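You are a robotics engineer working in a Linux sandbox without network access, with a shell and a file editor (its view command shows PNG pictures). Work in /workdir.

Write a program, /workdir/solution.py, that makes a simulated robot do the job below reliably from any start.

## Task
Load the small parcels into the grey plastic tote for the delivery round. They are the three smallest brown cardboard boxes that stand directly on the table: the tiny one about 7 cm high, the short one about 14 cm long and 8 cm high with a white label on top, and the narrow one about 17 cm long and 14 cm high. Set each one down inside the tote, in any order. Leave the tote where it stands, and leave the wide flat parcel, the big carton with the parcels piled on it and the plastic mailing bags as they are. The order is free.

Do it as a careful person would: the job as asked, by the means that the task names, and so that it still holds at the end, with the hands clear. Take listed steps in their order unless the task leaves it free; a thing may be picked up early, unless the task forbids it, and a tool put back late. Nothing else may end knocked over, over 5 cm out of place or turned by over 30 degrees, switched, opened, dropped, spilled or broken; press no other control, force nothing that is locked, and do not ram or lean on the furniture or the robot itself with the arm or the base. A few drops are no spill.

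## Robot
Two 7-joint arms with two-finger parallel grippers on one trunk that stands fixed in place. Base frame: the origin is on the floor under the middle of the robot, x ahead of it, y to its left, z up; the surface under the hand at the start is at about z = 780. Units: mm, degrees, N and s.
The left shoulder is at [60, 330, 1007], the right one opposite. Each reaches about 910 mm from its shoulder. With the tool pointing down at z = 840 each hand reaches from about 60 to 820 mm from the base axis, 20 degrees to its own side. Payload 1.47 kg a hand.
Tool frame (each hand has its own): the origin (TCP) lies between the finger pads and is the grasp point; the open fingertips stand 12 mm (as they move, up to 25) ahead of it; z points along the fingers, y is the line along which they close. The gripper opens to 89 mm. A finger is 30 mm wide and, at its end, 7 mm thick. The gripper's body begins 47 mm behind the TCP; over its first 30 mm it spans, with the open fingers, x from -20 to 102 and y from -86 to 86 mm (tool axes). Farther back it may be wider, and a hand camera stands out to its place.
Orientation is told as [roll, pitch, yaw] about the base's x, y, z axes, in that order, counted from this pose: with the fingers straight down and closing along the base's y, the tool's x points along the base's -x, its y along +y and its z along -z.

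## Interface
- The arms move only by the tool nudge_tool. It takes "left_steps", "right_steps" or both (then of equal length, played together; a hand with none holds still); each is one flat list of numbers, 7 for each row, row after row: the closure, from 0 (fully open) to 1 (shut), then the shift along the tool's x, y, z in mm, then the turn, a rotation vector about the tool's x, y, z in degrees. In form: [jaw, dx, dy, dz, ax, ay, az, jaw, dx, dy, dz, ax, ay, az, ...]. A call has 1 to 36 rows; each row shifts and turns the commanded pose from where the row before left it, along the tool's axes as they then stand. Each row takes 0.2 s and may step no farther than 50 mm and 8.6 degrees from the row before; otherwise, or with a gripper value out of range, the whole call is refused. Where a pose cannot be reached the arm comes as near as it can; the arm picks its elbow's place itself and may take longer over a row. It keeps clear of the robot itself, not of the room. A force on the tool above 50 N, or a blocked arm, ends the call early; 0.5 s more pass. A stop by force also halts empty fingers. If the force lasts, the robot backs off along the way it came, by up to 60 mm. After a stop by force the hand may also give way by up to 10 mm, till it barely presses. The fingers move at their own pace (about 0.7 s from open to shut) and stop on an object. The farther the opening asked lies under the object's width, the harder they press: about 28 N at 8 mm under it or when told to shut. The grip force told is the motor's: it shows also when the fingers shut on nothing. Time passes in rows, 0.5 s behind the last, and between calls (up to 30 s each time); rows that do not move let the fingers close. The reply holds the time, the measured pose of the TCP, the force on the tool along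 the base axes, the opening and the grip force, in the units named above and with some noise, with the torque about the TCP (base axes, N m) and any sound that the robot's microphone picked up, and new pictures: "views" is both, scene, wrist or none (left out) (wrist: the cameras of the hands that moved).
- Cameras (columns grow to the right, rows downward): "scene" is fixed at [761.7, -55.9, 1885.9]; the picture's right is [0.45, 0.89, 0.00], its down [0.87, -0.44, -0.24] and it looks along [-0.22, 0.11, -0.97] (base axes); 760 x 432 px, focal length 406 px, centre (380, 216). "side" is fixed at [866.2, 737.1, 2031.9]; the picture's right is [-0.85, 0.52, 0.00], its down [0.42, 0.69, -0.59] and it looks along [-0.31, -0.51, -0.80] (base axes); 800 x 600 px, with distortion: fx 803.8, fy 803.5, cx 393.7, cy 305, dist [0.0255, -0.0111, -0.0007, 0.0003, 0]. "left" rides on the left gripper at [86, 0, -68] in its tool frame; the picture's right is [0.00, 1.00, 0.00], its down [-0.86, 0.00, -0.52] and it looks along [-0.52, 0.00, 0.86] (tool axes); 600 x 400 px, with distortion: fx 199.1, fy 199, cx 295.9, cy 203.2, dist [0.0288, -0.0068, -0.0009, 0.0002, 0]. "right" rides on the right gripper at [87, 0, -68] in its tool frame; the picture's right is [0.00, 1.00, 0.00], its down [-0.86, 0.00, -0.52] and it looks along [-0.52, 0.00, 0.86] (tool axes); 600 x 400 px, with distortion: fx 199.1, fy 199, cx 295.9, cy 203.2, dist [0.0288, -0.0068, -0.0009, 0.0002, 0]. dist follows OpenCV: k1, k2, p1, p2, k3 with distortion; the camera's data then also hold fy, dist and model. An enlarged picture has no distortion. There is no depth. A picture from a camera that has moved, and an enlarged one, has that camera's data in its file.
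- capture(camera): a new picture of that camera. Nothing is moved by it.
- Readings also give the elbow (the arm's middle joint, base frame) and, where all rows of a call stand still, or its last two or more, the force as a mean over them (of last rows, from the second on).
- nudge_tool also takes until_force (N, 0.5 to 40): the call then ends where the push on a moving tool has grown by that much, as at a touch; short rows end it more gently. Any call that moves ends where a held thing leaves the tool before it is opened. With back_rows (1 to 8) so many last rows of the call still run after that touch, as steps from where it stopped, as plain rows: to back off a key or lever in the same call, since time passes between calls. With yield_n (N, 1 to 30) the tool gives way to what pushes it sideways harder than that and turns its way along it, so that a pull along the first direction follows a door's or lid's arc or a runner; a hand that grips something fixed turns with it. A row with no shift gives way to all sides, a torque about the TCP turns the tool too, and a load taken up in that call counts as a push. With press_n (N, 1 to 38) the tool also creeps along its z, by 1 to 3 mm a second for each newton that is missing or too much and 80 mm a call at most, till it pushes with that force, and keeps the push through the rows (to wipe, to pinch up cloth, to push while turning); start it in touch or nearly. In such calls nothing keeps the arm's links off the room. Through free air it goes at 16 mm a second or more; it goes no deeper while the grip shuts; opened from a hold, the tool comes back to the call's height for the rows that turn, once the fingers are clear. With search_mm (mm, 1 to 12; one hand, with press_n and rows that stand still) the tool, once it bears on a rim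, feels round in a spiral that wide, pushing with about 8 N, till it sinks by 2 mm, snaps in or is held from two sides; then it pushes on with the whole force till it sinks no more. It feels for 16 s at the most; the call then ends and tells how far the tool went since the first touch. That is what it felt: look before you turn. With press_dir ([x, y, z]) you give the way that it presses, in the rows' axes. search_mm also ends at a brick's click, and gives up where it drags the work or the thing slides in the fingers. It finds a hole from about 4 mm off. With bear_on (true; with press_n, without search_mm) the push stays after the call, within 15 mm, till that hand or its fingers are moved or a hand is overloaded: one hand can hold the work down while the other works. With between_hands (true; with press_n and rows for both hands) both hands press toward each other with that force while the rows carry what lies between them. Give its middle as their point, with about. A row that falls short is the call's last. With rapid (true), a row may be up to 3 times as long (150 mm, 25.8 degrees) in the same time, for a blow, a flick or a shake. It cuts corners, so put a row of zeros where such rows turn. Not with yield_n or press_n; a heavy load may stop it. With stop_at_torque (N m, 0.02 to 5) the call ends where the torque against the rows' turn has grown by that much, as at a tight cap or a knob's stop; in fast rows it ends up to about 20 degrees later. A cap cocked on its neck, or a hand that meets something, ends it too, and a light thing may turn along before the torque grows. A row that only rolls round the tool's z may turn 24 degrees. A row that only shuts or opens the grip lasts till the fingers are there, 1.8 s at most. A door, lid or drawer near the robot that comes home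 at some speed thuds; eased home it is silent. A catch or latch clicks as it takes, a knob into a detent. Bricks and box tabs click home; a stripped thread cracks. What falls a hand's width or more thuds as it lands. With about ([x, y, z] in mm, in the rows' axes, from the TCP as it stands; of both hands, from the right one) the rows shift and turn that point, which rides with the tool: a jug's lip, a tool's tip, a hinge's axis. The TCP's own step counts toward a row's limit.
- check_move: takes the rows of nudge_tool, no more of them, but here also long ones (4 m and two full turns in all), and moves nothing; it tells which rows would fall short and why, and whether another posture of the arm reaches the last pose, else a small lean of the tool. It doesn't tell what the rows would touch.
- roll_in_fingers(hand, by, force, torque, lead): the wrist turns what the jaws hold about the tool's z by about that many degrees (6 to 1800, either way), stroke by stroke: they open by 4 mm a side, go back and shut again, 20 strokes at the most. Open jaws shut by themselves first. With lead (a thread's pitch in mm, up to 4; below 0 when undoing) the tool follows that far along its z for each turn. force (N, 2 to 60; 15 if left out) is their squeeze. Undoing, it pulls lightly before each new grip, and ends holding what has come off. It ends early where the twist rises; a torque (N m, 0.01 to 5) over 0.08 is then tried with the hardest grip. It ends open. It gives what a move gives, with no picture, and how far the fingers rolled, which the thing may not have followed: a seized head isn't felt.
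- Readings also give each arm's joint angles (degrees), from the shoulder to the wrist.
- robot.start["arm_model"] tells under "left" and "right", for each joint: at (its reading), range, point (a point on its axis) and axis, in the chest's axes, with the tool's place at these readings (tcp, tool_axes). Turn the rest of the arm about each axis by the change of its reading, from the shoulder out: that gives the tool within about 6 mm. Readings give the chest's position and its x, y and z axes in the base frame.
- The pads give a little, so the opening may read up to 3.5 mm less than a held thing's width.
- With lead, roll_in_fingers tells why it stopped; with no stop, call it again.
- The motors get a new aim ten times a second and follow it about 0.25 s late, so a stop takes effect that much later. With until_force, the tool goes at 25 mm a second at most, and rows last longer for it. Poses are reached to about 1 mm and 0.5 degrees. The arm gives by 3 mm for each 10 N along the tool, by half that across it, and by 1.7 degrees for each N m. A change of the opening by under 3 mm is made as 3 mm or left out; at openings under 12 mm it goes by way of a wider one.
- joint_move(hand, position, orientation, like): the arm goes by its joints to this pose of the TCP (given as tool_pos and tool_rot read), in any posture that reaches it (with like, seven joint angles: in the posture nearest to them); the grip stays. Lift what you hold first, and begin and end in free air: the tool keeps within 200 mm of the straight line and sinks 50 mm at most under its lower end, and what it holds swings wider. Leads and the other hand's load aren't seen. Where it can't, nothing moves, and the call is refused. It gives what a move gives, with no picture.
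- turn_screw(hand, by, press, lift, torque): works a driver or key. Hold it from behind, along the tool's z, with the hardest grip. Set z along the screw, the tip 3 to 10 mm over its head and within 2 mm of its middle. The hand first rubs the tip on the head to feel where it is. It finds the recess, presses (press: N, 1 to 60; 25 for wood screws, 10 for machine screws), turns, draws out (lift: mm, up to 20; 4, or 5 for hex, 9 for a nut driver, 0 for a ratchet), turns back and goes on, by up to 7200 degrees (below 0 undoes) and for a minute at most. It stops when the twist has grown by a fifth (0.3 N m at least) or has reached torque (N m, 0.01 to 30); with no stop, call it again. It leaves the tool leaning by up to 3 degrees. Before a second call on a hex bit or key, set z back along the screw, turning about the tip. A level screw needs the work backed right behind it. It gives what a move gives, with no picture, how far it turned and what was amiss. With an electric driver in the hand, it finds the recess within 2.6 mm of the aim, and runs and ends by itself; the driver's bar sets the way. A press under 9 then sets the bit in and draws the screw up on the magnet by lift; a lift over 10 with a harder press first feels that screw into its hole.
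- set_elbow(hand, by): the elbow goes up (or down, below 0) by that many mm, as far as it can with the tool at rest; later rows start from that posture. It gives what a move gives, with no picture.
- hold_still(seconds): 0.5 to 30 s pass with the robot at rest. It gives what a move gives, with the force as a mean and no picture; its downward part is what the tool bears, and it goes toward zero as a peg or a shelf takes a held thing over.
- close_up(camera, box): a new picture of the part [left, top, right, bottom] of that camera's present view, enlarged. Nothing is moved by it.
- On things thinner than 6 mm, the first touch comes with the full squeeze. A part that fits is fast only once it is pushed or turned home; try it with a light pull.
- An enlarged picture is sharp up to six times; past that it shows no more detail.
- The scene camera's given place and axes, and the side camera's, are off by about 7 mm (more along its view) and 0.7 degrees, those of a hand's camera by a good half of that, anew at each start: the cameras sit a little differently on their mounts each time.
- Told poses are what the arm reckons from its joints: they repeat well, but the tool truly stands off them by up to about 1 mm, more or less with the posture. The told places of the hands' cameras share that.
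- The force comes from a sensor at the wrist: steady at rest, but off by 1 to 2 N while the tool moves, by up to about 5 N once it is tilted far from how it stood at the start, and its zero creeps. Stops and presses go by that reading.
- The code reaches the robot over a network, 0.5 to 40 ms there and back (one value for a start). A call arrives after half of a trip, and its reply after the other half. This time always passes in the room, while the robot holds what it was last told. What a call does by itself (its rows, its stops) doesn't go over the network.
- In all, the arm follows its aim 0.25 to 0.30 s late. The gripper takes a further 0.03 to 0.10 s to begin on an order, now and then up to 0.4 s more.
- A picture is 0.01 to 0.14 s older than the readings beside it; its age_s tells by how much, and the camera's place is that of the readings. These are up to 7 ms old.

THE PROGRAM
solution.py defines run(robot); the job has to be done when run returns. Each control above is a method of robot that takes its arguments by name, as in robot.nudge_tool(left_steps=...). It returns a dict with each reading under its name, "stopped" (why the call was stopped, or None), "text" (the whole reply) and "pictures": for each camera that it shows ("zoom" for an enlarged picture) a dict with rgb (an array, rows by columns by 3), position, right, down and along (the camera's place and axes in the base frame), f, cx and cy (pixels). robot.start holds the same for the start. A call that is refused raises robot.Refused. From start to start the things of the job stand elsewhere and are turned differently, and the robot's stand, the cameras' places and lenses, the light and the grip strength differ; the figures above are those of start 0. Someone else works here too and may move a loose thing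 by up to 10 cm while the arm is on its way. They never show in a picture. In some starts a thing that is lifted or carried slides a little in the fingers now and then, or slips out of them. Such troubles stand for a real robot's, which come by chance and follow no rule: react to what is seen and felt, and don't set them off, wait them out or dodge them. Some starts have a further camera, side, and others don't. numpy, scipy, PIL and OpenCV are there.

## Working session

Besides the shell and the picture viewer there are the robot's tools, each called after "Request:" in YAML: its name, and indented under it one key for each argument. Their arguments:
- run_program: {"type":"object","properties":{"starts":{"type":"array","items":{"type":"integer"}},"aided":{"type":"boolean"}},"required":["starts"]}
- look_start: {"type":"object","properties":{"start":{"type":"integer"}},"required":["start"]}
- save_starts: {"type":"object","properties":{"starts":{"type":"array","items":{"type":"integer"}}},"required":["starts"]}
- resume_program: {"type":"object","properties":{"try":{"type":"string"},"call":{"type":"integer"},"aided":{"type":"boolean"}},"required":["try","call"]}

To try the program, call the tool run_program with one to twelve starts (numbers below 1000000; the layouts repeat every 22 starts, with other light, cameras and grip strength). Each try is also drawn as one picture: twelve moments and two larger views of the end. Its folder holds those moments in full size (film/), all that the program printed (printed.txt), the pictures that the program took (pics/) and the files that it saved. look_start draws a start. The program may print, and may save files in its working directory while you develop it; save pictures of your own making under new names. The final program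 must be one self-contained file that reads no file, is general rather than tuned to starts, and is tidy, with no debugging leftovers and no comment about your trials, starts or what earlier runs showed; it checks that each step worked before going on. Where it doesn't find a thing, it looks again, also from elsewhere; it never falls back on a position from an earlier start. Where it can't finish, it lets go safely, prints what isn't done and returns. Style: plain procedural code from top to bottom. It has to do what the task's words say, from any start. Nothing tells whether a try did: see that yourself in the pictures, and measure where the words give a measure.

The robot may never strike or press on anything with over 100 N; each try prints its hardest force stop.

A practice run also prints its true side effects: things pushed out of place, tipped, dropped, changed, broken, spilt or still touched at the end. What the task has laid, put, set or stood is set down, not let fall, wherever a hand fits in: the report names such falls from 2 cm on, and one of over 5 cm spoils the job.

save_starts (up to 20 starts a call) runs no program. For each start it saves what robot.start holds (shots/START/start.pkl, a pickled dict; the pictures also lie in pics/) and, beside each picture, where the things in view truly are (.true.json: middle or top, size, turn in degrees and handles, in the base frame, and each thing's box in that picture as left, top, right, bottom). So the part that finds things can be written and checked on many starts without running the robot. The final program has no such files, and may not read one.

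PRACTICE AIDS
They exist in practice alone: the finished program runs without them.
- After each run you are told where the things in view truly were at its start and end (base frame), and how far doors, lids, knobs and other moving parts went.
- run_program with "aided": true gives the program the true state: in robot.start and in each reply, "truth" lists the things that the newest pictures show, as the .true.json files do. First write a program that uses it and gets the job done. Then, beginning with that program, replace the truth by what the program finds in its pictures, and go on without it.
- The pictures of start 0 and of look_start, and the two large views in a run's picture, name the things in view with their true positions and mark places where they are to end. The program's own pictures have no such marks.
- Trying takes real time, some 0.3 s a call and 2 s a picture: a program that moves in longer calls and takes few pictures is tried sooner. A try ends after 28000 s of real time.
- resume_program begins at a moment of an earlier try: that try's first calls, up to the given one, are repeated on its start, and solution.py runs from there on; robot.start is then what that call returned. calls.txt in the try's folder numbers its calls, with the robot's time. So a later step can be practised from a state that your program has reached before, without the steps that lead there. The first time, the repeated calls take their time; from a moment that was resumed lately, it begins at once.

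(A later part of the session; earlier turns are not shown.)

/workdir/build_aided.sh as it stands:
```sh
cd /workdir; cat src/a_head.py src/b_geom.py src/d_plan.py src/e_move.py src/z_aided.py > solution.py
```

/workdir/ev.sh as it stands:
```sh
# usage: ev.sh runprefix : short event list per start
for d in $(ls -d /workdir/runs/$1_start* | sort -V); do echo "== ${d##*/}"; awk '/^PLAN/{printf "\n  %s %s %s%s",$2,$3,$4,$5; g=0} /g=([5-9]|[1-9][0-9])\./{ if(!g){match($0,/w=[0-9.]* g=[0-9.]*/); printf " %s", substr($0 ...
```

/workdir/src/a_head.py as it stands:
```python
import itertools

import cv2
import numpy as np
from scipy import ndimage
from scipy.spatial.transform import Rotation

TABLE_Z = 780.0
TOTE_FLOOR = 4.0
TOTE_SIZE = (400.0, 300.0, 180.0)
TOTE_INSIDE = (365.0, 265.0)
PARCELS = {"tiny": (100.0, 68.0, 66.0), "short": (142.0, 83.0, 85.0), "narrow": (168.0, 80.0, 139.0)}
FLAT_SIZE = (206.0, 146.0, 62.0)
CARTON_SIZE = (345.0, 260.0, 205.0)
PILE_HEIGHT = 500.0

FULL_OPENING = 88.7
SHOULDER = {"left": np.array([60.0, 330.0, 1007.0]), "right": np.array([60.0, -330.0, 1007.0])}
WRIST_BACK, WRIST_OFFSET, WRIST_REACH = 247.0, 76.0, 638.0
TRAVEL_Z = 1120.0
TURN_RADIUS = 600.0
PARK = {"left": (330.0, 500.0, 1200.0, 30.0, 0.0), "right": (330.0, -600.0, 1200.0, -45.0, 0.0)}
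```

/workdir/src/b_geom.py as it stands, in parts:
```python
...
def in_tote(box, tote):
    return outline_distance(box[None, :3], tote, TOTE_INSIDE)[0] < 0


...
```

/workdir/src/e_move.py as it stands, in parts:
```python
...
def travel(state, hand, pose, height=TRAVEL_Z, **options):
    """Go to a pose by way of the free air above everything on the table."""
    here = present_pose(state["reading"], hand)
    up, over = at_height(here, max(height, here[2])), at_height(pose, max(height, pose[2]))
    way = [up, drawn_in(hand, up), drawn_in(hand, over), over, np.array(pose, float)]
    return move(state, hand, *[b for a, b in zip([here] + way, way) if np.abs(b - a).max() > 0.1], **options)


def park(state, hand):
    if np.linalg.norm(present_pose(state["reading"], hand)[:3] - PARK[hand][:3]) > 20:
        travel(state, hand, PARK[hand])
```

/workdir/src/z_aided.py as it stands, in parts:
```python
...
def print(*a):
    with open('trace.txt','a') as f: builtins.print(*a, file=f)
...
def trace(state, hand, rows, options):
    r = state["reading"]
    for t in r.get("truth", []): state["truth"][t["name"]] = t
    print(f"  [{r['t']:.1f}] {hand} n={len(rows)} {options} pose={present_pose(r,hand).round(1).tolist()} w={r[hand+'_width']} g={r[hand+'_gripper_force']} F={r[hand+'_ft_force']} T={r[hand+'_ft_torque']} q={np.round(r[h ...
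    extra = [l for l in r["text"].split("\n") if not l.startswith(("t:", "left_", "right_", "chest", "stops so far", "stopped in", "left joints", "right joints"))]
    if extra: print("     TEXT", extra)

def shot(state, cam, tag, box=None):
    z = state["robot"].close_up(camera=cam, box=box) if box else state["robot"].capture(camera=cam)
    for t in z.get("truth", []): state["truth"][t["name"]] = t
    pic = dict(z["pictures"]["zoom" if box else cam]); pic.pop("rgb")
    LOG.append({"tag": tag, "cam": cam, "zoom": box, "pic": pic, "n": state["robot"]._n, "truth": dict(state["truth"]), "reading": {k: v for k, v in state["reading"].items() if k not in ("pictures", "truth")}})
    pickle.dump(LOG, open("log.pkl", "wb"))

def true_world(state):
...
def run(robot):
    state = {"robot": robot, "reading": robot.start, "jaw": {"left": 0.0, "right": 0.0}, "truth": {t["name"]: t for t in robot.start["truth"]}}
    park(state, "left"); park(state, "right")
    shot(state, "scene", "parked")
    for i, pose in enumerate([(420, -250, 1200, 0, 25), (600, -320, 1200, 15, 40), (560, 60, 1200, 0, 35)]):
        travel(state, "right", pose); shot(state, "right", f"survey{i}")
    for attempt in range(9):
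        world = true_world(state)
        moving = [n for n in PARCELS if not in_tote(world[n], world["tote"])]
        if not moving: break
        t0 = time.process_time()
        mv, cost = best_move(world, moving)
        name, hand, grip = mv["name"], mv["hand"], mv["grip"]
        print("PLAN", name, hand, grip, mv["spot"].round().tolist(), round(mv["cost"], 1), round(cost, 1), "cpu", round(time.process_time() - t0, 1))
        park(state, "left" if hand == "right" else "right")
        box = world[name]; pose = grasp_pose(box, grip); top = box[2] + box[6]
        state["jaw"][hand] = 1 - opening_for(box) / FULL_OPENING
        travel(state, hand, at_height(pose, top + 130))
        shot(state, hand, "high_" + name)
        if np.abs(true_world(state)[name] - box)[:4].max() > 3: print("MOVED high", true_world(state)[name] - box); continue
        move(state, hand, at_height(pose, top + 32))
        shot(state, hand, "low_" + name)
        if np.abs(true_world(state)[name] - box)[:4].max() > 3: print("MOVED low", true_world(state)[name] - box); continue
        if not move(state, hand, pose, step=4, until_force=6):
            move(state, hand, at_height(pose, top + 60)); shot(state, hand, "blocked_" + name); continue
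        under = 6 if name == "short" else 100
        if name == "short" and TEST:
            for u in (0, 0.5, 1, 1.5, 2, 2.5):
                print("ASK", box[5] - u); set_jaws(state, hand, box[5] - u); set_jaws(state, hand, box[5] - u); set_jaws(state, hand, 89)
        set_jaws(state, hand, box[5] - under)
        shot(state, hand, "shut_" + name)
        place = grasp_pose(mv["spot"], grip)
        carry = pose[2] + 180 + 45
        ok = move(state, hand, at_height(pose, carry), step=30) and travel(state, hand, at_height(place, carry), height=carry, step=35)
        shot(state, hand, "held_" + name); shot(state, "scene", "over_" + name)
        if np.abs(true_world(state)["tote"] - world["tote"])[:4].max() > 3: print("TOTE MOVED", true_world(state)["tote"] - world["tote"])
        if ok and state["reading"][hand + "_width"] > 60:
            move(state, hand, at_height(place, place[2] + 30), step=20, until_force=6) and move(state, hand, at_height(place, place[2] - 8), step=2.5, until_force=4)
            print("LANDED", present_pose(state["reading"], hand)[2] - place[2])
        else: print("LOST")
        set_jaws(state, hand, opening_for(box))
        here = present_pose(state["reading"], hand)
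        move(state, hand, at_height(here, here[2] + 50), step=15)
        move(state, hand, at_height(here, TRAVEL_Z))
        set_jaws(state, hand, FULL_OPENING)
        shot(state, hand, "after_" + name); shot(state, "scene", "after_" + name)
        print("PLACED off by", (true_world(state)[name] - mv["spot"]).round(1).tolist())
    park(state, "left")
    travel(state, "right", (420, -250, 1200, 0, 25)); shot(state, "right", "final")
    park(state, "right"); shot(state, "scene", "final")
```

View /workdir/my/a.png

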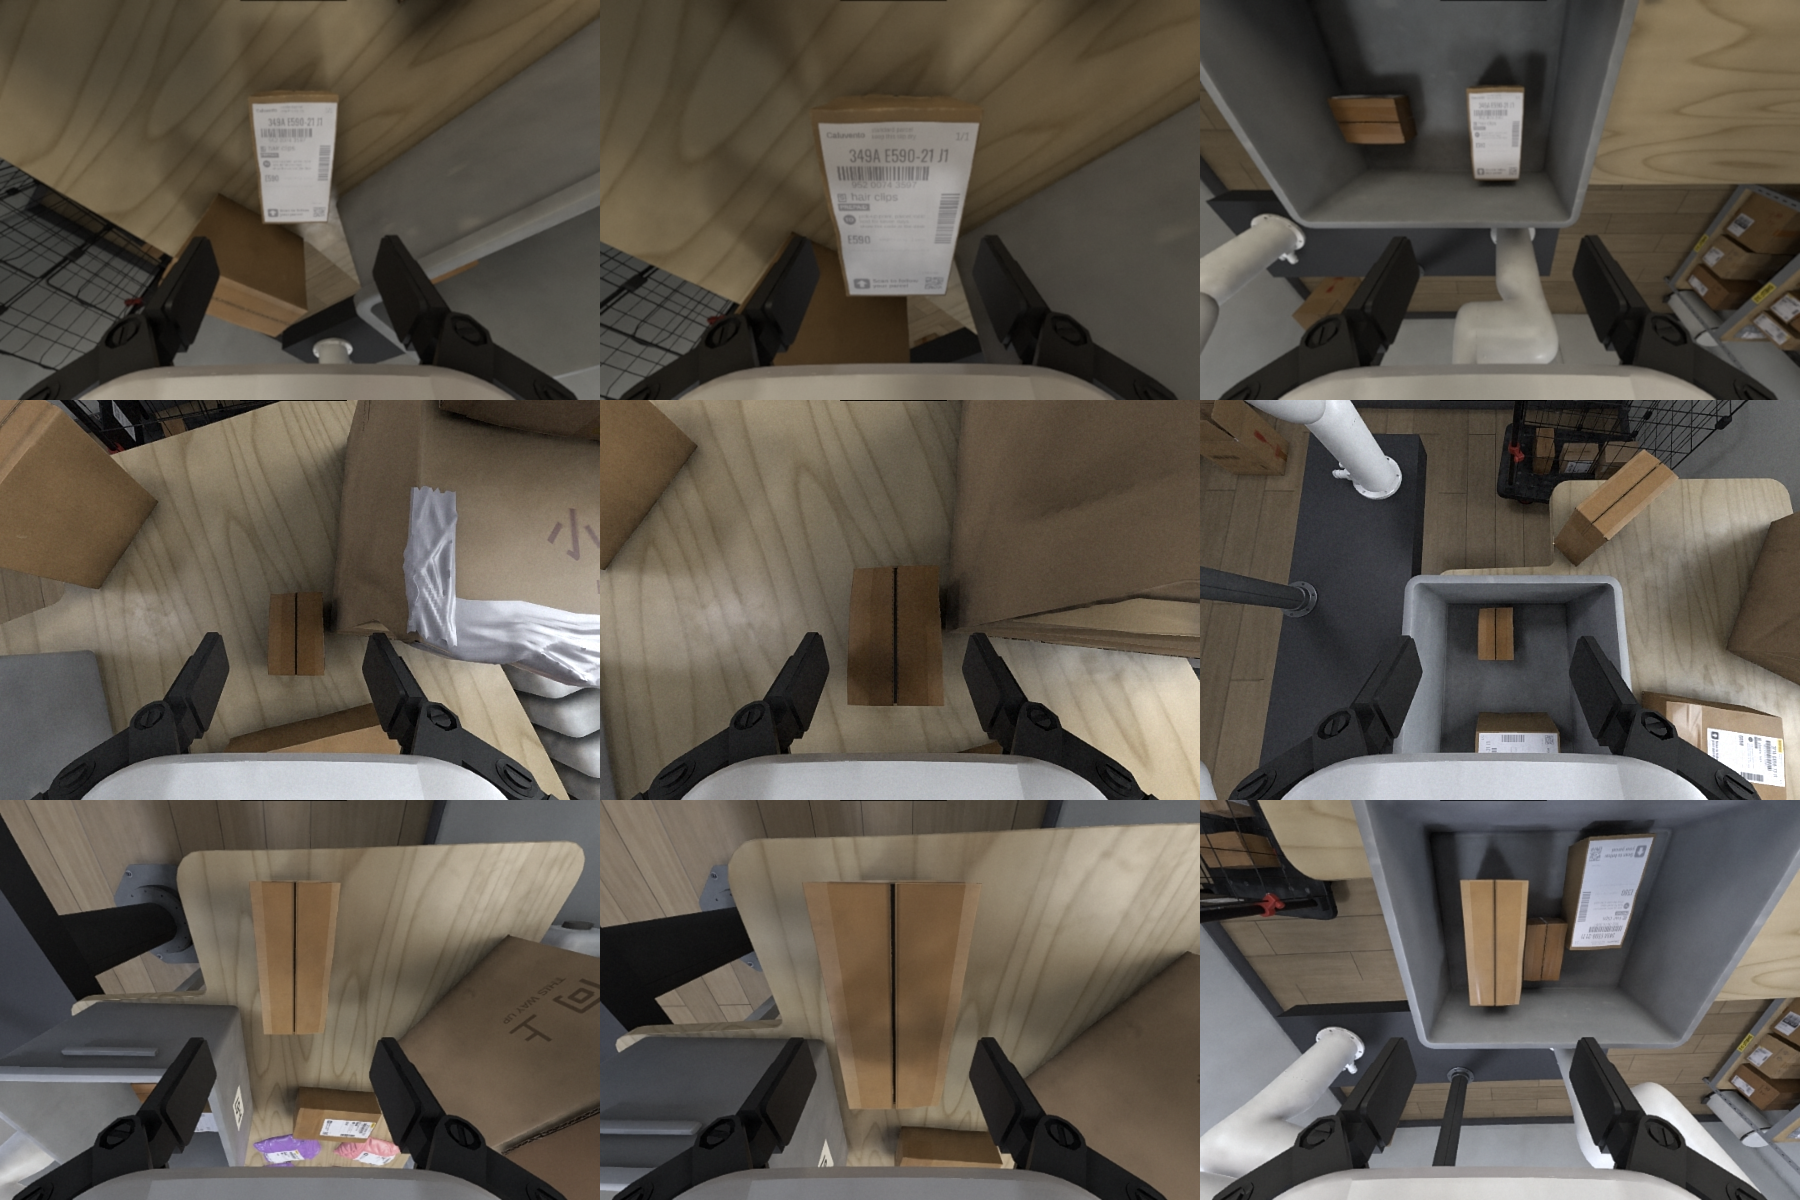

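```bash
cd /workdir; python3 - <<'E'
import re
s=open('src/z_aided.py').read()
s=s.replace('''    park(state, "left"); park(state, "right")
    shot(state, "scene", "parked")
''','''    park(state, "right")
    travel(state, "left", (560, 170, 1200, -25, 35)); shot(state, "left", "surveyL")
    park(state, "left")
    shot(state, "scene", "parked")
''')
s=s.replace('''        shot(state, hand, "high_" + name)
''','''        e0 = state["reading"][hand + "_elbow"]
        state["reading"] = robot.set_elbow(hand=hand, by=200); trace(state, hand, [], {"elbow": (e0, state["reading"][hand + "_elbow"])})
        shot(state, hand, "high_" + name)
''')
s=s.replace('''        shot(state, hand, "low_" + name)
''','''        shot(state, hand, "low_" + name); shot(state, hand, "lowzoom_" + name, [150, 70, 450, 270])
''')
s=s.replace('''        world = true_world(state)
        moving = [n for n in PARCELS if not in_tote(world[n], world["tote"])]
''','''        world = true_world(state)
        moving = [n for n in PARCELS if not in_tote(world[n], world["tote"]) and state["truth"][n + " parcel"]["tilt"] < 10]
''')
s=s.replace('''        else: print("LOST")
''','''        else: print("LOST"); lost = True
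''').replace('''        t0 = time.process_time()
''','''        t0 = time.process_time(); lost = False
''').replace('''        print("PLACED off by"''','''        if lost:
            park(state, "left")
            for i, pose in enumerate([(420, -250, 1200, 0, 25), (600, -320, 1200, 15, 40), (560, 60, 1200, 0, 35)]):
                travel(state, "right", pose); shot(state, "right", f"again{attempt}_{i}")
        print("PLACED off by"''')
open('src/z_aided.py','w').write(s)
E
sh build_aided.sh; python3 -c "import solution"
```

```text
(no output)
```

Request:
run_program:
  starts: [8,10,11,12,13,14,15,16,18,19,20,21]
  aided: true

```text
start 8: the program ran to its end; ended at 156 s after 80 calls; force stops 0; side effects: none; picture: runs/008_start8/film.png
truly, at the start (base frame, mm): narrow parcel middle [632.0, 76.0, 849.0], turned 179.0 degrees; tote top [371.0, -218.0, 784.0], turned 88.0 degrees; short parcel middle [739.0, -84.0, 822.0], turned 6.0 degrees; tiny parcel middle [620.0, -234.0, 813.0], turned -169.0 degrees; tote box middle [371.0, -218.0, 870.0], turned 88.0 degrees; right elastic cord middle [376.0, 681.0, 744.0]; wide flat parcel middle [726.0, -385.0, 811.0], turned -98.0 degrees; mailing bag middle [597.0, -625.0, 795.0], turned -70.0 degrees
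truly, at the end (base frame, mm): narrow parcel middle [339.0, -133.0, 853.0], turned 88.0 degrees; tote top [371.0, -218.0, 784.0], turned 88.0 degrees; short parcel middle [416.0, -304.0, 826.0], turned -92.0 degrees; tiny parcel middle [335.0, -217.0, 817.0], turned 178.0 degrees

start 10: the program ran to its end; ended at 190 s after 106 calls; force stops 0; side effects: none; picture: runs/008_start10/film.png
truly, at the start (base frame, mm): narrow parcel middle [660.0, 137.0, 849.0], turned 57.0 degrees; tote top [365.0, -231.0, 784.0], turned 89.0 degrees; short parcel middle [739.0, -17.0, 822.0], turned 75.0 degrees; tiny parcel middle [711.0, -181.0, 813.0], turned 31.0 degrees; tote box middle [365.0, -231.0, 870.0], turned 89.0 degrees; right elastic cord middle [426.0, 731.0, 744.0]
truly, at the end (base frame, mm): narrow parcel middle [403.0, -149.0, 853.0], turned -1.0 degrees; tote top [365.0, -231.0, 784.0], turned 89.0 degrees; short parcel middle [340.0, -302.0, 826.0], turned 89.0 degrees; tiny parcel middle [307.0, -169.0, 817.0], turned -1.0 degrees

start 11: the program ran to its end; ended at 158 s after 80 calls; force stops 0; side effects: none; picture: runs/008_start11/film.png
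truly, at the start (base frame, mm): narrow parcel middle [504.0, 121.0, 849.0], turned -42.0 degrees; tote top [381.0, -237.0, 784.0], turned 88.0 degrees; short parcel middle [722.0, 9.0, 822.0], turned -68.0 degrees; tiny parcel middle [669.0, -130.0, 813.0], turned 20.0 degrees; tote box middle [381.0, -237.0, 870.0], turned 88.0 degrees
truly, at the end (base frame, mm): narrow parcel middle [345.0, -224.0, 853.0], turned -92.0 degrees; tote top [381.0, -237.0, 784.0], turned 88.0 degrees; short parcel middle [342.0, -320.0, 826.0], turned -92.0 degrees; tiny parcel middle [408.0, -130.0, 817.0], turned -92.0 degrees

start 12: the program ran to its end; ended at 175 s after 102 calls; force stops 0; side effects: none; picture: runs/008_start12/film.png
truly, at the start (base frame, mm): narrow parcel middle [621.0, 97.0, 849.0], turned -121.0 degrees; tote top [478.0, -280.0, 784.0], turned 96.0 degrees; short parcel middle [808.0, -53.0, 822.0], turned 82.0 degrees; tiny parcel middle [815.0, -231.0, 813.0], turned 5.0 degrees; tote box middle [478.0, -280.0, 870.0], turned 96.0 degrees
truly, at the end (base frame, mm): narrow parcel middle [441.0, -284.0, 853.0], turned -84.0 degrees; tote top [478.0, -280.0, 784.0], turned 96.0 degrees; short parcel middle [481.0, -195.0, 826.0], turned 96.0 degrees; tiny parcel middle [512.0, -360.0, 817.0], turned 6.0 degrees

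start 13: the program ran to its end; ended at 197 s after 106 calls; force stops 0; side effects: none; picture: runs/008_start13/film.png
truly, at the start (base frame, mm): narrow parcel middle [818.0, 212.0, 849.0], turned -94.0 degrees; tote top [414.0, -166.0, 784.0], turned 93.0 degrees; short parcel middle [678.0, -83.0, 822.0], turned 142.0 degrees; tiny parcel middle [822.0, -148.0, 813.0], turned -111.0 degrees; tote box middle [414.0, -166.0, 870.0], turned 93.0 degrees; right elastic cord middle [426.0, 731.0, 744.0]
truly, at the end (base frame, mm): narrow parcel middle [437.0, -153.0, 853.0], turned -87.0 degrees; tote top [414.0, -166.0, 784.0], turned 93.0 degrees; short parcel middle [430.0, -249.0, 826.0], turned 93.0 degrees; tiny parcel middle [420.0, -46.0, 817.0], turned -87.0 degrees

start 14: the program ran to its end; ended at 152 s after 78 calls; force stops 0; side effects: none; picture: runs/008_start14/film.png
truly, at the start (base frame, mm): narrow parcel middle [692.0, 80.0, 849.0], turned 82.0 degrees; tote top [400.0, -300.0, 784.0], turned -90.0 degrees; short parcel middle [709.0, -130.0, 822.0], turned -6.0 degrees; tiny parcel middle [822.0, -198.0, 813.0], turned -111.0 degrees; tote box middle [400.0, -300.0, 870.0], turned -90.0 degrees; right elastic cord middle [426.0, 681.0, 744.0]
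truly, at the end (base frame, mm): narrow parcel middle [375.0, -312.0, 853.0], turned 90.0 degrees; tote top [400.0, -300.0, 784.0], turned -90.0 degrees; short parcel middle [412.0, -217.0, 826.0], turned -90.0 degrees; tiny parcel middle [366.0, -419.0, 817.0], turned 90.0 degrees

start 15: the program ran to its end; ended at 149 s after 78 calls; force stops 0; side effects: none; picture: runs/008_start15/film.png
truly, at the start (base frame, mm): narrow parcel middle [598.0, 190.0, 849.0], turned 96.0 degrees; tote top [414.0, -250.0, 784.0], turned -90.0 degrees; short parcel middle [698.0, -10.0, 822.0], turned 109.0 degrees; tiny parcel middle [685.0, -154.0, 813.0], turned 143.0 degrees; tote box middle [414.0, -250.0, 870.0], turned -90.0 degrees; wide flat parcel middle [776.0, -335.0, 811.0], turned -98.0 degrees
truly, at the end (base frame, mm): narrow parcel middle [378.0, -262.0, 853.0], turned 90.0 degrees; tote top [414.0, -250.0, 784.0], turned -90.0 degrees; short parcel middle [425.0, -165.0, 826.0], turned 90.0 degrees; tiny parcel middle [391.0, -358.0, 817.0], turned 90.0 degrees

start 16: the program ran to its end; ended at 161 s after 80 calls; force stops 0; side effects: none; picture: runs/008_start16/film.png
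truly, at the start (base frame, mm): narrow parcel middle [650.0, 77.0, 849.0], turned -152.0 degrees; tote top [363.0, -159.0, 784.0], turned 88.0 degrees; short parcel middle [673.0, -222.0, 822.0], turned -84.0 degrees; tiny parcel middle [822.0, -198.0, 813.0], turned -111.0 degrees; tote box middle [363.0, -159.0, 870.0], turned 88.0 degrees
truly, at the end (base frame, mm): narrow parcel middle [349.0, -170.0, 853.0], turned 88.0 degrees; short parcel middle [380.0, -75.0, 826.0], turned -92.0 degrees; tiny parcel middle [395.0, -278.0, 817.0], turned 88.0 degrees

start 18: the program ran to its end; ended at 147 s after 78 calls; force stops 0; side effects: none; picture: runs/008_start18/film.png
truly, at the start (base frame, mm): narrow parcel middle [592.0, 31.0, 849.0], turned 103.0 degrees; tote top [350.0, -300.0, 784.0], turned -90.0 degrees; short parcel middle [628.0, -100.0, 822.0], turned -105.0 degrees; tiny parcel middle [712.0, -229.0, 813.0], turned -149.0 degrees; tote box middle [350.0, -300.0, 870.0], turned -90.0 degrees
truly, at the end (base frame, mm): narrow parcel middle [314.0, -313.0, 853.0], turned 90.0 degrees; tote top [350.0, -300.0, 784.0], turned -90.0 degrees; short parcel middle [303.0, -215.0, 826.0], turned -90.0 degrees; tiny parcel middle [374.0, -408.0, 817.0], turned -90.0 degrees

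start 19: the program ran to its end; ended at 142 s after 77 calls; force stops 0; side effects: tote was pushed out of place; tote is still touched; picture: runs/008_start19/film.png
truly, at the start (base frame, mm): narrow parcel middle [508.0, 121.0, 849.0], turned -161.0 degrees; tote top [378.0, -260.0, 784.0], turned 109.0 degrees; short parcel middle [699.0, -60.0, 822.0], turned -163.0 degrees; tiny parcel middle [822.0, -198.0, 813.0], turned -111.0 degrees; tote box middle [378.0, -260.0, 870.0], turned 109.0 degrees
truly, at the end (base frame, mm): narrow parcel middle [327.0, -337.0, 857.0], turned 121.0 degrees; tote top [308.0, -278.0, 787.0], turned 121.0 degrees; short parcel middle [245.0, -212.0, 827.0], turned -147.0 degrees; tiny parcel middle [528.0, -15.0, 813.0], turned 19.0 degrees

start 20: the program ran to its end; ended at 161 s after 80 calls; force stops 0; side effects: none; picture: runs/008_start20/film.png
truly, at the start (base frame, mm): narrow parcel middle [655.0, 176.0, 849.0], turned -141.0 degrees; tote top [400.0, -200.0, 784.0], turned -90.0 degrees; short parcel middle [668.0, -132.0, 822.0], turned 82.0 degrees; tiny parcel middle [822.0, -98.0, 813.0], turned -111.0 degrees; tote box middle [400.0, -200.0, 870.0], turned -90.0 degrees; right elastic cord middle [426.0, 781.0, 744.0]
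truly, at the end (base frame, mm): narrow parcel middle [389.0, -188.0, 853.0], turned 90.0 degrees; tote top [400.0, -200.0, 784.0], turned -90.0 degrees; short parcel middle [362.0, -283.0, 826.0], turned 90.0 degrees; tiny parcel middle [377.0, -79.0, 817.0], turned -90.0 degrees

start 21: the program ran to its end; ended at 192 s after 104 calls; force stops 0; side effects: none; picture: runs/008_start21/film.png
truly, at the start (base frame, mm): narrow parcel middle [501.0, 114.0, 849.0], turned -16.0 degrees; tote top [350.0, -300.0, 784.0], turned -90.0 degrees; short parcel middle [594.0, -88.0, 822.0], turned -2.0 degrees; tiny parcel middle [720.0, -93.0, 813.0], turned -60.0 degrees; tote box middle [350.0, -300.0, 870.0], turned -90.0 degrees
truly, at the end (base frame, mm): narrow parcel middle [362.0, -311.0, 853.0], turned -90.0 degrees; tote top [350.0, -300.0, 784.0], turned -90.0 degrees; short parcel middle [302.0, -216.0, 826.0], turned -90.0 degrees; tiny parcel middle [374.0, -408.0, 817.0], turned -90.0 degrees
```

```bash
cd /workdir; sh ev.sh 008 | cut -c1-220; grep -h elbow runs/008_start{8,10,19}/trace.txt | cut -c1-230 | head -12; sed -n '/PLAN/,$p' runs/008_start19/trace.txt | cut -c1-230 | tail -42
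```

```text
== 008_start8
 tiny right (180,0, TEXT ['right hand out of reach, approached as far as the arm can: row 1'] w=68.0 g=27.6 land -0.2
 short right (0,25, TEXT ['right hand out of reach, approached as far as the arm can: row 1'] w=81.6 g=13.5 land 2.0
 narrow left (180,0, TEXT ['left hand out of reach, approached as far as the arm can: row 1'] w=80.0 g=27.9 land 12.0
== 008_start10
 tiny right (0,0, TEXT ['right hand out of reach, approached as far as the arm can: row 1'] w=68.0 g=23.9 land 4.8
 narrow left (180,0, TEXT ['left hand out of reach, approached as far as the arm can: row 1'] w=80.0 g=23.5 SLIP@659.7, 136.4, 1028.7, -32.8, 0.2 off [252.5, 271.6, -4.5, 51.0, 0.0, 0.0, 0.0]
 narrow left (180,0, TEXT ['left hand out of reach, approached as far as the arm can: row 1'] w=80.0 g=23.3 land 6.6
 short right (180,15, TEXT ['right hand out of reach, approached as far as the arm can: row 1'] w=81.6 g=12.9 land 8.2
== 008_start11
 short right (0,10, TEXT ['right hand out of reach, approached as far as the arm can: row 1'] w=81.5 g=13.7 land 0.4
 tiny right (0,0, TEXT ['right hand out of reach, approached as far as the arm can: row 1'] w=68.0 g=28.5 land 1.3
 narrow left (0,0, TEXT ['left hand out of reach, approached as far as the arm can: row 1'] w=80.4 g=28.0 land 0.2
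== 008_start12
 short right (180,30, TEXT ['right hand out of reach, approached as far as the arm can: row 1'] w=81.4 g=15.7 SLIP@808.9, -53.2, 1069.9, -7.5, 35.0 TEXT ['heard: thud'] off [330.8, 137.2, -4.5, -17.0, 0.0, 0.0, 0.0]
 short right (180,30, TEXT ['right hand out of reach, approached as far as the arm can: row 1'] w=81.4 g=15.5 land 7.8
 tiny right (0,15, TEXT ['right hand out of reach, approached as far as the arm can: row 1'] w=68.0 g=27.2 land 6.0
 narrow right (0,15, TEXT ['right hand out of reach, approached as far as the arm can: row 1'] w=79.9 g=28.0 land 13.4
== 008_start13
 short right (180,0, TEXT ['right hand out of reach, approached as far as the arm can: row 1'] w=81.7 g=13.6 land 7.5
 tiny right (180,35, TEXT ['right hand out of reach, approached as far as the arm can: row 1'] w=68.0 g=27.3 land 7.5
 narrow left (0,20, TEXT ['left hand out of reach, approached as far as the arm can: row 1'] w=79.9 g=28.3 SLIP@818.5, 212.0, 1041.7, -4.1, 22.5 off [388.7, 362.8, -4.5, -364.0, 0.0, 0.0, 0.0]
 narrow left (0,25, TEXT ['left hand out of reach, approached as far as the arm can: row 1'] w=79.9 g=27.2 land 2.8
== 008_start14
 short right (0,0, TEXT ['right hand out of reach, approached as far as the arm can: row 1'] w=81.6 g=15.6 land -0.1
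 tiny right (180,35, TEXT ['right hand out of reach, approached as far as the arm can: row 1'] w=68.0 g=27.6 land -0.1
 narrow right (180,25, TEXT ['right hand out of reach, approached as far as the arm can: row 1'] w=80.0 g=27.8 land 1.0
== 008_start15
 short right (180,5, TEXT ['right hand out of reach, approached as far as the arm can: row 1'] w=81.6 g=12.7 land 0.5
 tiny right (0,0, TEXT ['right hand out of reach, approached as far as the arm can: row 1'] w=68.0 g=25.5 land -0.2
 narrow right (180,20, TEXT ['right hand out of reach, approached as far as the arm can: row 1'] w=80.1 g=25.7 land -0.2
== 008_start16
 short right (0,0, TEXT ['right hand out of reach, approached as far as the arm can: row 1'] w=81.3 g=15.9 land 3.1
 tiny right (180,35, TEXT ['right hand out of reach, approached as far as the arm can: row 1'] w=68.0 g=28.0 land 14.9
 narrow left (0,0, TEXT ['left hand out of reach, approached as far as the arm can: row 1'] w=80.1 g=28.0 land 5.0
== 008_start18
 short right (0,0, TEXT ['right hand out of reach, approached as far as the arm can: row 1'] w=82.1 g=10.9 land 0.4
 tiny right (180,0, TEXT ['right hand out of reach, approached as far as the arm can: row 1'] w=67.9 g=23.7 land 1.1
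 narrow right (180,0, TEXT ['right hand out of reach, approached as far as the arm can: row 1'] w=80.0 g=23.6 land -0.1
== 008_start19
 tiny right (180,35, TEXT ['right hand out of reach, approached as far as the arm can: row 1'] w=67.8 g=22.7 TOTE MOVED [-99. -7. 0. 16. 0. 0. 0.] land 208.2 TEXT ['heard: thud'] off [155.0, 119.8, -4.0, -270.0, 0.0, 0.0
 short right (0,0, TEXT ['the right upper arm leant on something, up to 16 N'] TEXT ['right hand out of reach, approached as far as the arm can: row 1'] w=81.6 g=10.3 TEXT ['the right upper arm leant on something, up to 
 narrow right (180,0, TEXT ['right hand out of reach, approached as far as the arm can: row 1'] w=80.0 g=22.9 land -0.7 TEXT ['the right upper arm leant on something, up to 24 N'] TEXT ['the right upper arm leant on some
== 008_start20
 short right (180,0, TEXT ['right hand out of reach, approached as far as the arm can: row 1'] w=81.6 g=16.1 land 17.0
 tiny right (180,40, TEXT ['right hand out of reach, approached as far as the arm can: row 1'] w=68.0 g=27.2 land 1.0
 narrow left (0,0, TEXT ['left hand out of reach, approached as far as the arm can: row 1'] w=80.0 g=28.1 land 10.3
== 008_start21
 tiny right (180,0, TEXT ['right hand out of reach, approached as far as the arm can: row 1'] w=68.0 g=27.6 land 10.0
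 short left (0,0, TEXT ['left hand out of reach, approached as far as the arm can: row 1'] w=81.7 g=11.6 land 8.0
 narrow right (0,0, TEXT ['right hand out of reach, approached as far as the arm can: row 1'] w=80.2 g=27.8 SLIP@500.3, 113.6, 1029.1, 74.1, -0.0 off [128.0, 430.0, -4.5, 80.0, 0.0, 0.0, 0.0]
 narrow right (0,0, TEXT ['right hand out of reach, approached as far as the arm can: row 1'] w=80.2 g=28.1 land 12.3
  [31.9] right n=0 {'elbow': ([231.9, -413.0, 1234.8], [214.1, -357.8, 1259.9])} pose=[621.3, -233.9, 976.9, 11.2, 0.1] w=82.0 g=0.0 F=[0.6, 0.4, -0.3] T=[-0.07, 0.08, 0.0] q=[-23, 23, 40, 91, -16, 72, 9] stop=
  [71.7] right n=0 {'elbow': ([328.9, -290.0, 1128.8], [328.9, -290.0, 1128.8])} pose=[738.8, -83.4, 995.3, 96.2, 26.1] w=88.8 g=0.1 F=[0.0, -0.1, 0.3] T=[-0.02, 0.0, 0.0] q=[4, 56, 24, 35, 5, 82, -81] stop=
  [113.5] left n=0 {'elbow': ([249.0, 251.0, 1222.9], [249.0, 251.0, 1222.9])} pose=[630.7, 76.3, 1048.3, 89.2, 0.1] w=88.8 g=0.1 F=[0.1, 0.1, -0.4] T=[-0.02, 0.02, 0.0] q=[22, 33, 4, 58, -2, 89, 114] stop=
  [32.1] right n=0 {'elbow': ([296.0, -273.0, 1180.1], [296.0, -273.0, 1180.1])} pose=[710.8, -181.2, 976.2, 31.2, 0.2] w=82.0 g=0.1 F=[0.2, -0.1, -0.3] T=[0.02, 0.02, 0.0] q=[14, 44, -2, 51, 2, 84, -19] stop=
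  [73.0] left n=0 {'elbow': ([264.1, 271.9, 1215.9], [264.1, 271.9, 1215.9])} pose=[659.5, 136.6, 1048.2, -33.1, 0.0] w=88.8 g=0.0 F=[-0.1, -0.1, 0.2] T=[0.02, 0.0, 0.0] q=[14, 35, 7, 54, -4, 90, -13] stop=
  [110.0] left n=0 {'elbow': ([263.1, 270.1, 1216.1], [263.1, 269.9, 1217.0])} pose=[654.5, 122.7, 1049.0, -40.3, 0.1] w=88.8 g=0.0 F=[0.0, -0.3, 0.2] T=[0.04, 0.02, 0.0] q=[14, 35, 9, 55, -5, 90, -19] stop=
  [152.7] right n=0 {'elbow': ([294.0, -199.8, 1137.2], [294.0, -199.8, 1137.2])} pose=[738.4, -16.5, 994.0, -15.0, 17.9] w=88.8 g=0.0 F=[-0.3, 0.1, 0.5] T=[0.01, -0.03, -0.01] q=[30, 54, -7, 37, -5, 74, 43] stop=
  [33.1] right n=0 {'elbow': ([340.0, -326.0, 1107.0], [340.0, -326.0, 1107.0])} pose=[814.1, -216.5, 976.3, 69.2, 35.4] w=81.9 g=0.2 F=[-0.3, 0.1, -0.4] T=[0.03, -0.05, -0.09] q=[3, 60, -14, 33, 46, 77, -78] stop=
  [63.5] right n=0 {'elbow': ([305.1, -239.9, 1149.1], [305.1, -239.9, 1149.1])} pose=[699.3, -59.4, 995.7, -72.7, -0.6] w=89.0 g=0.1 F=[-0.2, -0.1, -0.1] T=[0.01, -0.04, 0.0] q=[17, 52, 16, 37, -13, 88, 100] stop=
  [102.7] right n=0 {'elbow': ([232.0, -190.0, 1205.0], [232.0, -190.0, 1205.0])} pose=[509.0, 120.5, 1049.8, 109.0, 0.4] w=89.0 g=0.1 F=[-0.1, 0.3, 0.0] T=[-0.05, -0.03, 0.01] q=[34, 39, 21, 51, -12, 92, -58] stop=
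  [73.7] right n=11 {} pose=[699.8, -59.4, 1064.5, -73.1, -0.8] w=81.6 g=10.0 F=[-0.4, -0.4, -0.9] T=[0.06, -0.04, -0.01] q=[17, 48, 17, 34, -14, 90, 100] stop=
  [77.8] right n=18 {} pose=[221.5, -204.9, 1063.6, -55.1, 0.1] w=81.6 g=9.9 F=[-0.1, -0.1, -0.9] T=[0.01, -0.02, 0.0] q=[10, -58, 15, 142, 13, 95, 74] stop=
     TEXT ['the right upper arm leant on something, up to 9 N']
TILTED {'name': 'tiny parcel', 'centre': [528.0, -15.0, 813.0], 'size': [100.0, 68.0, 66.0], 'yaw': 19.0, 'tilt': 180, 'foot_top_z': [780.0, 846.0]}
TILTED {'name': 'tiny parcel', 'centre': [528.0, -15.0, 813.0], 'size': [100.0, 68.0, 66.0], 'yaw': 19.0, 'tilt': 180, 'foot_top_z': [780.0, 846.0]}
TOTE MOVED [ 6. -1.  0. -1.  0.  0.  0.]
  [86.6] right n=13 {'until_force': 6} pose=[220.3, -205.4, 873.7, -55.1, 0.1] w=81.6 g=10.3 F=[-0.4, 0.3, -0.9] T=[-0.05, -0.06, 0.01] q=[15, -59, 26, 173, 24, 65, 74] stop=
  [89.0] right n=19 {'until_force': 4} pose=[220.7, -205.4, 857.3, -54.5, -0.2] w=81.6 g=10.4 F=[-0.1, 0.0, -0.2] T=[-0.03, -0.02, 0.01] q=[16, -57, 26, 175, 26, 61, 73] stop=stopped in row 9 (right hand): the force on the tool ch
LANDED 13.299999999999955
  [90.3] right n=3 {} pose=[220.7, -205.4, 857.3, -54.5, -0.2] w=89.0 g=0.0 F=[-0.1, 0.0, 0.3] T=[0.0, -0.02, 0.0] q=[16, -57, 26, 175, 26, 61, 73] stop=
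  [92.3] right n=7 {} pose=[220.6, -205.9, 907.6, -54.5, -0.2] w=89.0 g=0.0 F=[-0.2, 0.0, -0.2] T=[0.0, -0.04, 0.0] q=[14, -62, 22, 169, 21, 72, 73] stop=
  [94.5] right n=8 {} pose=[221.4, -204.0, 1120.1, -54.6, 0.1] w=89.0 g=0.0 F=[-0.2, -0.1, -0.2] T=[0.02, -0.03, 0.0] q=[8, -54, 14, 131, 11, 102, 74] stop=
  [95.6] right n=3 {} pose=[221.4, -204.0, 1120.0, -54.6, 0.1] w=89.0 g=0.1 F=[-0.1, -0.1, 0.0] T=[0.01, -0.01, 0.0] q=[8, -54, 14, 131, 11, 102, 74] stop=
TILTED {'name': 'tiny parcel', 'centre': [528.0, -15.0, 813.0], 'size': [100.0, 68.0, 66.0], 'yaw': 19.0, 'tilt': 180, 'foot_top_z': [780.0, 846.0]}
PLACED off by [-1.0, 0.1, -0.5, -360.0, 0.0, 0.0, 0.0]
TILTED {'name': 'tiny parcel', 'centre': [528.0, -15.0, 813.0], 'size': [100.0, 68.0, 66.0], 'yaw': 19.0, 'tilt': 180, 'foot_top_z': [780.0, 846.0]}
PLAN narrow right (180, 0, np.float64(0.0)) [309.0, -324.0, 784.0, 214.0, 168.0, 80.0, 139.0] 0.1 0.1 cpu 0.2
  [101.8] right n=27 {} pose=[509.0, 120.5, 1049.7, 109.0, 0.4] w=89.0 g=0.0 F=[-0.2, 0.2, 0.0] T=[-0.03, -0.05, 0.0] q=[34, 39, 21, 51, -12, 92, -59] stop=
  [102.7] right n=0 {'elbow': ([232.0, -190.0, 1205.0], [232.0, -190.0, 1205.0])} pose=[509.0, 120.5, 1049.8, 109.0, 0.4] w=89.0 g=0.1 F=[-0.1, 0.3, 0.0] T=[-0.05, -0.03, 0.01] q=[34, 39, 21, 51, -12, 92, -58] stop=
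     TEXT ['right hand out of reach, approached as far as the arm can: row 1']
TILTED {'name': 'tiny parcel', 'centre': [528.0, -15.0, 813.0], 'size': [100.0, 68.0, 66.0], 'yaw': 19.0, 'tilt': 180, 'foot_top_z': [780.0, 846.0]}
  [104.5] right n=6 {} pose=[508.0, 120.3, 950.0, 109.0, -0.1] w=89.0 g=0.0 F=[-0.3, -0.1, 0.5] T=[0.02, -0.06, 0.0] q=[31, 36, 21, 72, -13, 75, -57] stop=
TILTED {'name': 'tiny parcel', 'centre': [528.0, -15.0, 813.0], 'size': [100.0, 68.0, 66.0], 'yaw': 19.0, 'tilt': 180, 'foot_top_z': [780.0, 846.0]}
  [108.7] right n=18 {'until_force': 6} pose=[507.7, 120.8, 893.0, 109.0, -0.1] w=89.0 g=0.2 F=[0.0, 0.2, 0.4] T=[-0.04, -0.02, 0.01] q=[31, 38, 20, 78, -14, 66, -56] stop=
  [110.2] right n=3 {} pose=[507.6, 120.7, 892.9, 109.0, -0.1] w=80.0 g=22.9 F=[-0.4, -0.1, 0.7] T=[-0.07, -0.07, -0.04] q=[31, 38, 20, 78, -14, 66, -56] stop=
  [113.0] right n=11 {} pose=[509.0, 120.8, 1118.7, 109.0, 2.0] w=80.0 g=23.2 F=[-0.1, 0.4, -4.6] T=[-0.06, 0.0, -0.01] q=[38, 41, 20, 34, -14, 101, -60] stop=
  [117.2] right n=18 {} pose=[306.8, -323.5, 1117.2, 33.6, 0.2] w=80.0 g=22.1 F=[-0.1, 0.4, -4.6] T=[-0.06, -0.02, 0.0] q=[4, -44, -1, 128, -1, 95, -31] stop=
TILTED {'name': 'tiny parcel', 'centre': [528.0, -15.0, 813.0], 'size': [100.0, 68.0, 66.0], 'yaw': 19.0, 'tilt': 180, 'foot_top_z': [780.0, 846.0]}
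  [126.0] right n=13 {'until_force': 6} pose=[308.2, -325.3, 928.7, 34.1, 0.1] w=80.0 g=23.0 F=[-0.3, 0.6, -4.2] T=[-0.1, -0.05, -0.01] q=[4, -45, -3, 160, -2, 65, -31] stop=
  [129.7] right n=19 {'until_force': 4} pose=[308.3, -325.5, 897.3, 34.1, -0.2] w=80.0 g=22.3 F=[-0.4, 0.1, -2.0] T=[-0.12, 0.14, 0.0] q=[4, -42, -3, 164, -2, 58, -31] stop=stopped in row 16 (right hand): the force on the tool cha
LANDED -0.7000000000000455
  [131.0] right n=3 {} pose=[308.2, -325.5, 897.3, 34.1, -0.2] w=89.0 g=0.0 F=[-0.6, 0.1, 0.2] T=[-0.02, -0.09, 0.0] q=[4, -42, -3, 164, -2, 58, -31] stop=
  [133.0] right n=7 {} pose=[308.8, -325.1, 947.2, 34.1, -0.2] w=89.0 g=0.1 F=[-0.5, 0.5, 0.1] T=[-0.08, -0.08, 0.0] q=[4, -46, -2, 158, -2, 68, -31] stop=
  [134.9] right n=7 {} pose=[307.9, -325.9, 1119.4, 34.1, -0.4] w=89.0 g=0.0 F=[-0.5, 0.4, 0.1] T=[-0.07, -0.07, 0.0] q=[4, -43, -2, 127, -2, 96, -31] stop=
  [136.1] right n=3 {} pose=[307.9, -325.9, 1119.3, 34.1, -0.3] w=89.0 g=0.0 F=[-0.5, 0.3, 0.0] T=[-0.05, -0.08, 0.0] q=[4, -43, -2, 127, -2, 96, -31] stop=
TILTED {'name': 'tiny parcel', 'centre': [528.0, -15.0, 813.0], 'size': [100.0, 68.0, 66.0], 'yaw': 19.0, 'tilt': 180, 'foot_top_z': [780.0, 846.0]}
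PLACED off by [0.4, -0.5, -0.5, 0.0, 0.0, 0.0, 0.0]
TILTED {'name': 'tiny parcel', 'centre': [528.0, -15.0, 813.0], 'size': [100.0, 68.0, 66.0], 'yaw': 19.0, 'tilt': 180, 'foot_top_z': [780.0, 846.0]}
  [138.7] right n=10 {} pose=[419.8, -249.9, 1201.0, 0.0, 24.8] w=89.0 g=0.0 F=[-0.6, 0.5, 0.1] T=[-0.05, -0.07, -0.06] q=[-5, -38, 13, 119, 5, 73, 7] stop=
     TEXT ['the right upper arm leant on something, up to 24 N']
  [141.7] right n=12 {} pose=[329.7, -600.0, 1200.0, -45.0, 0.0] w=89.0 g=0.2 F=[-0.1, 0.4, 0.3] T=[-0.06, -0.01, 0.0] q=[-24, -14, -17, 92, -4, 101, 4] stop=
     TEXT ['the right upper arm leant on something, up to 31 N']
```

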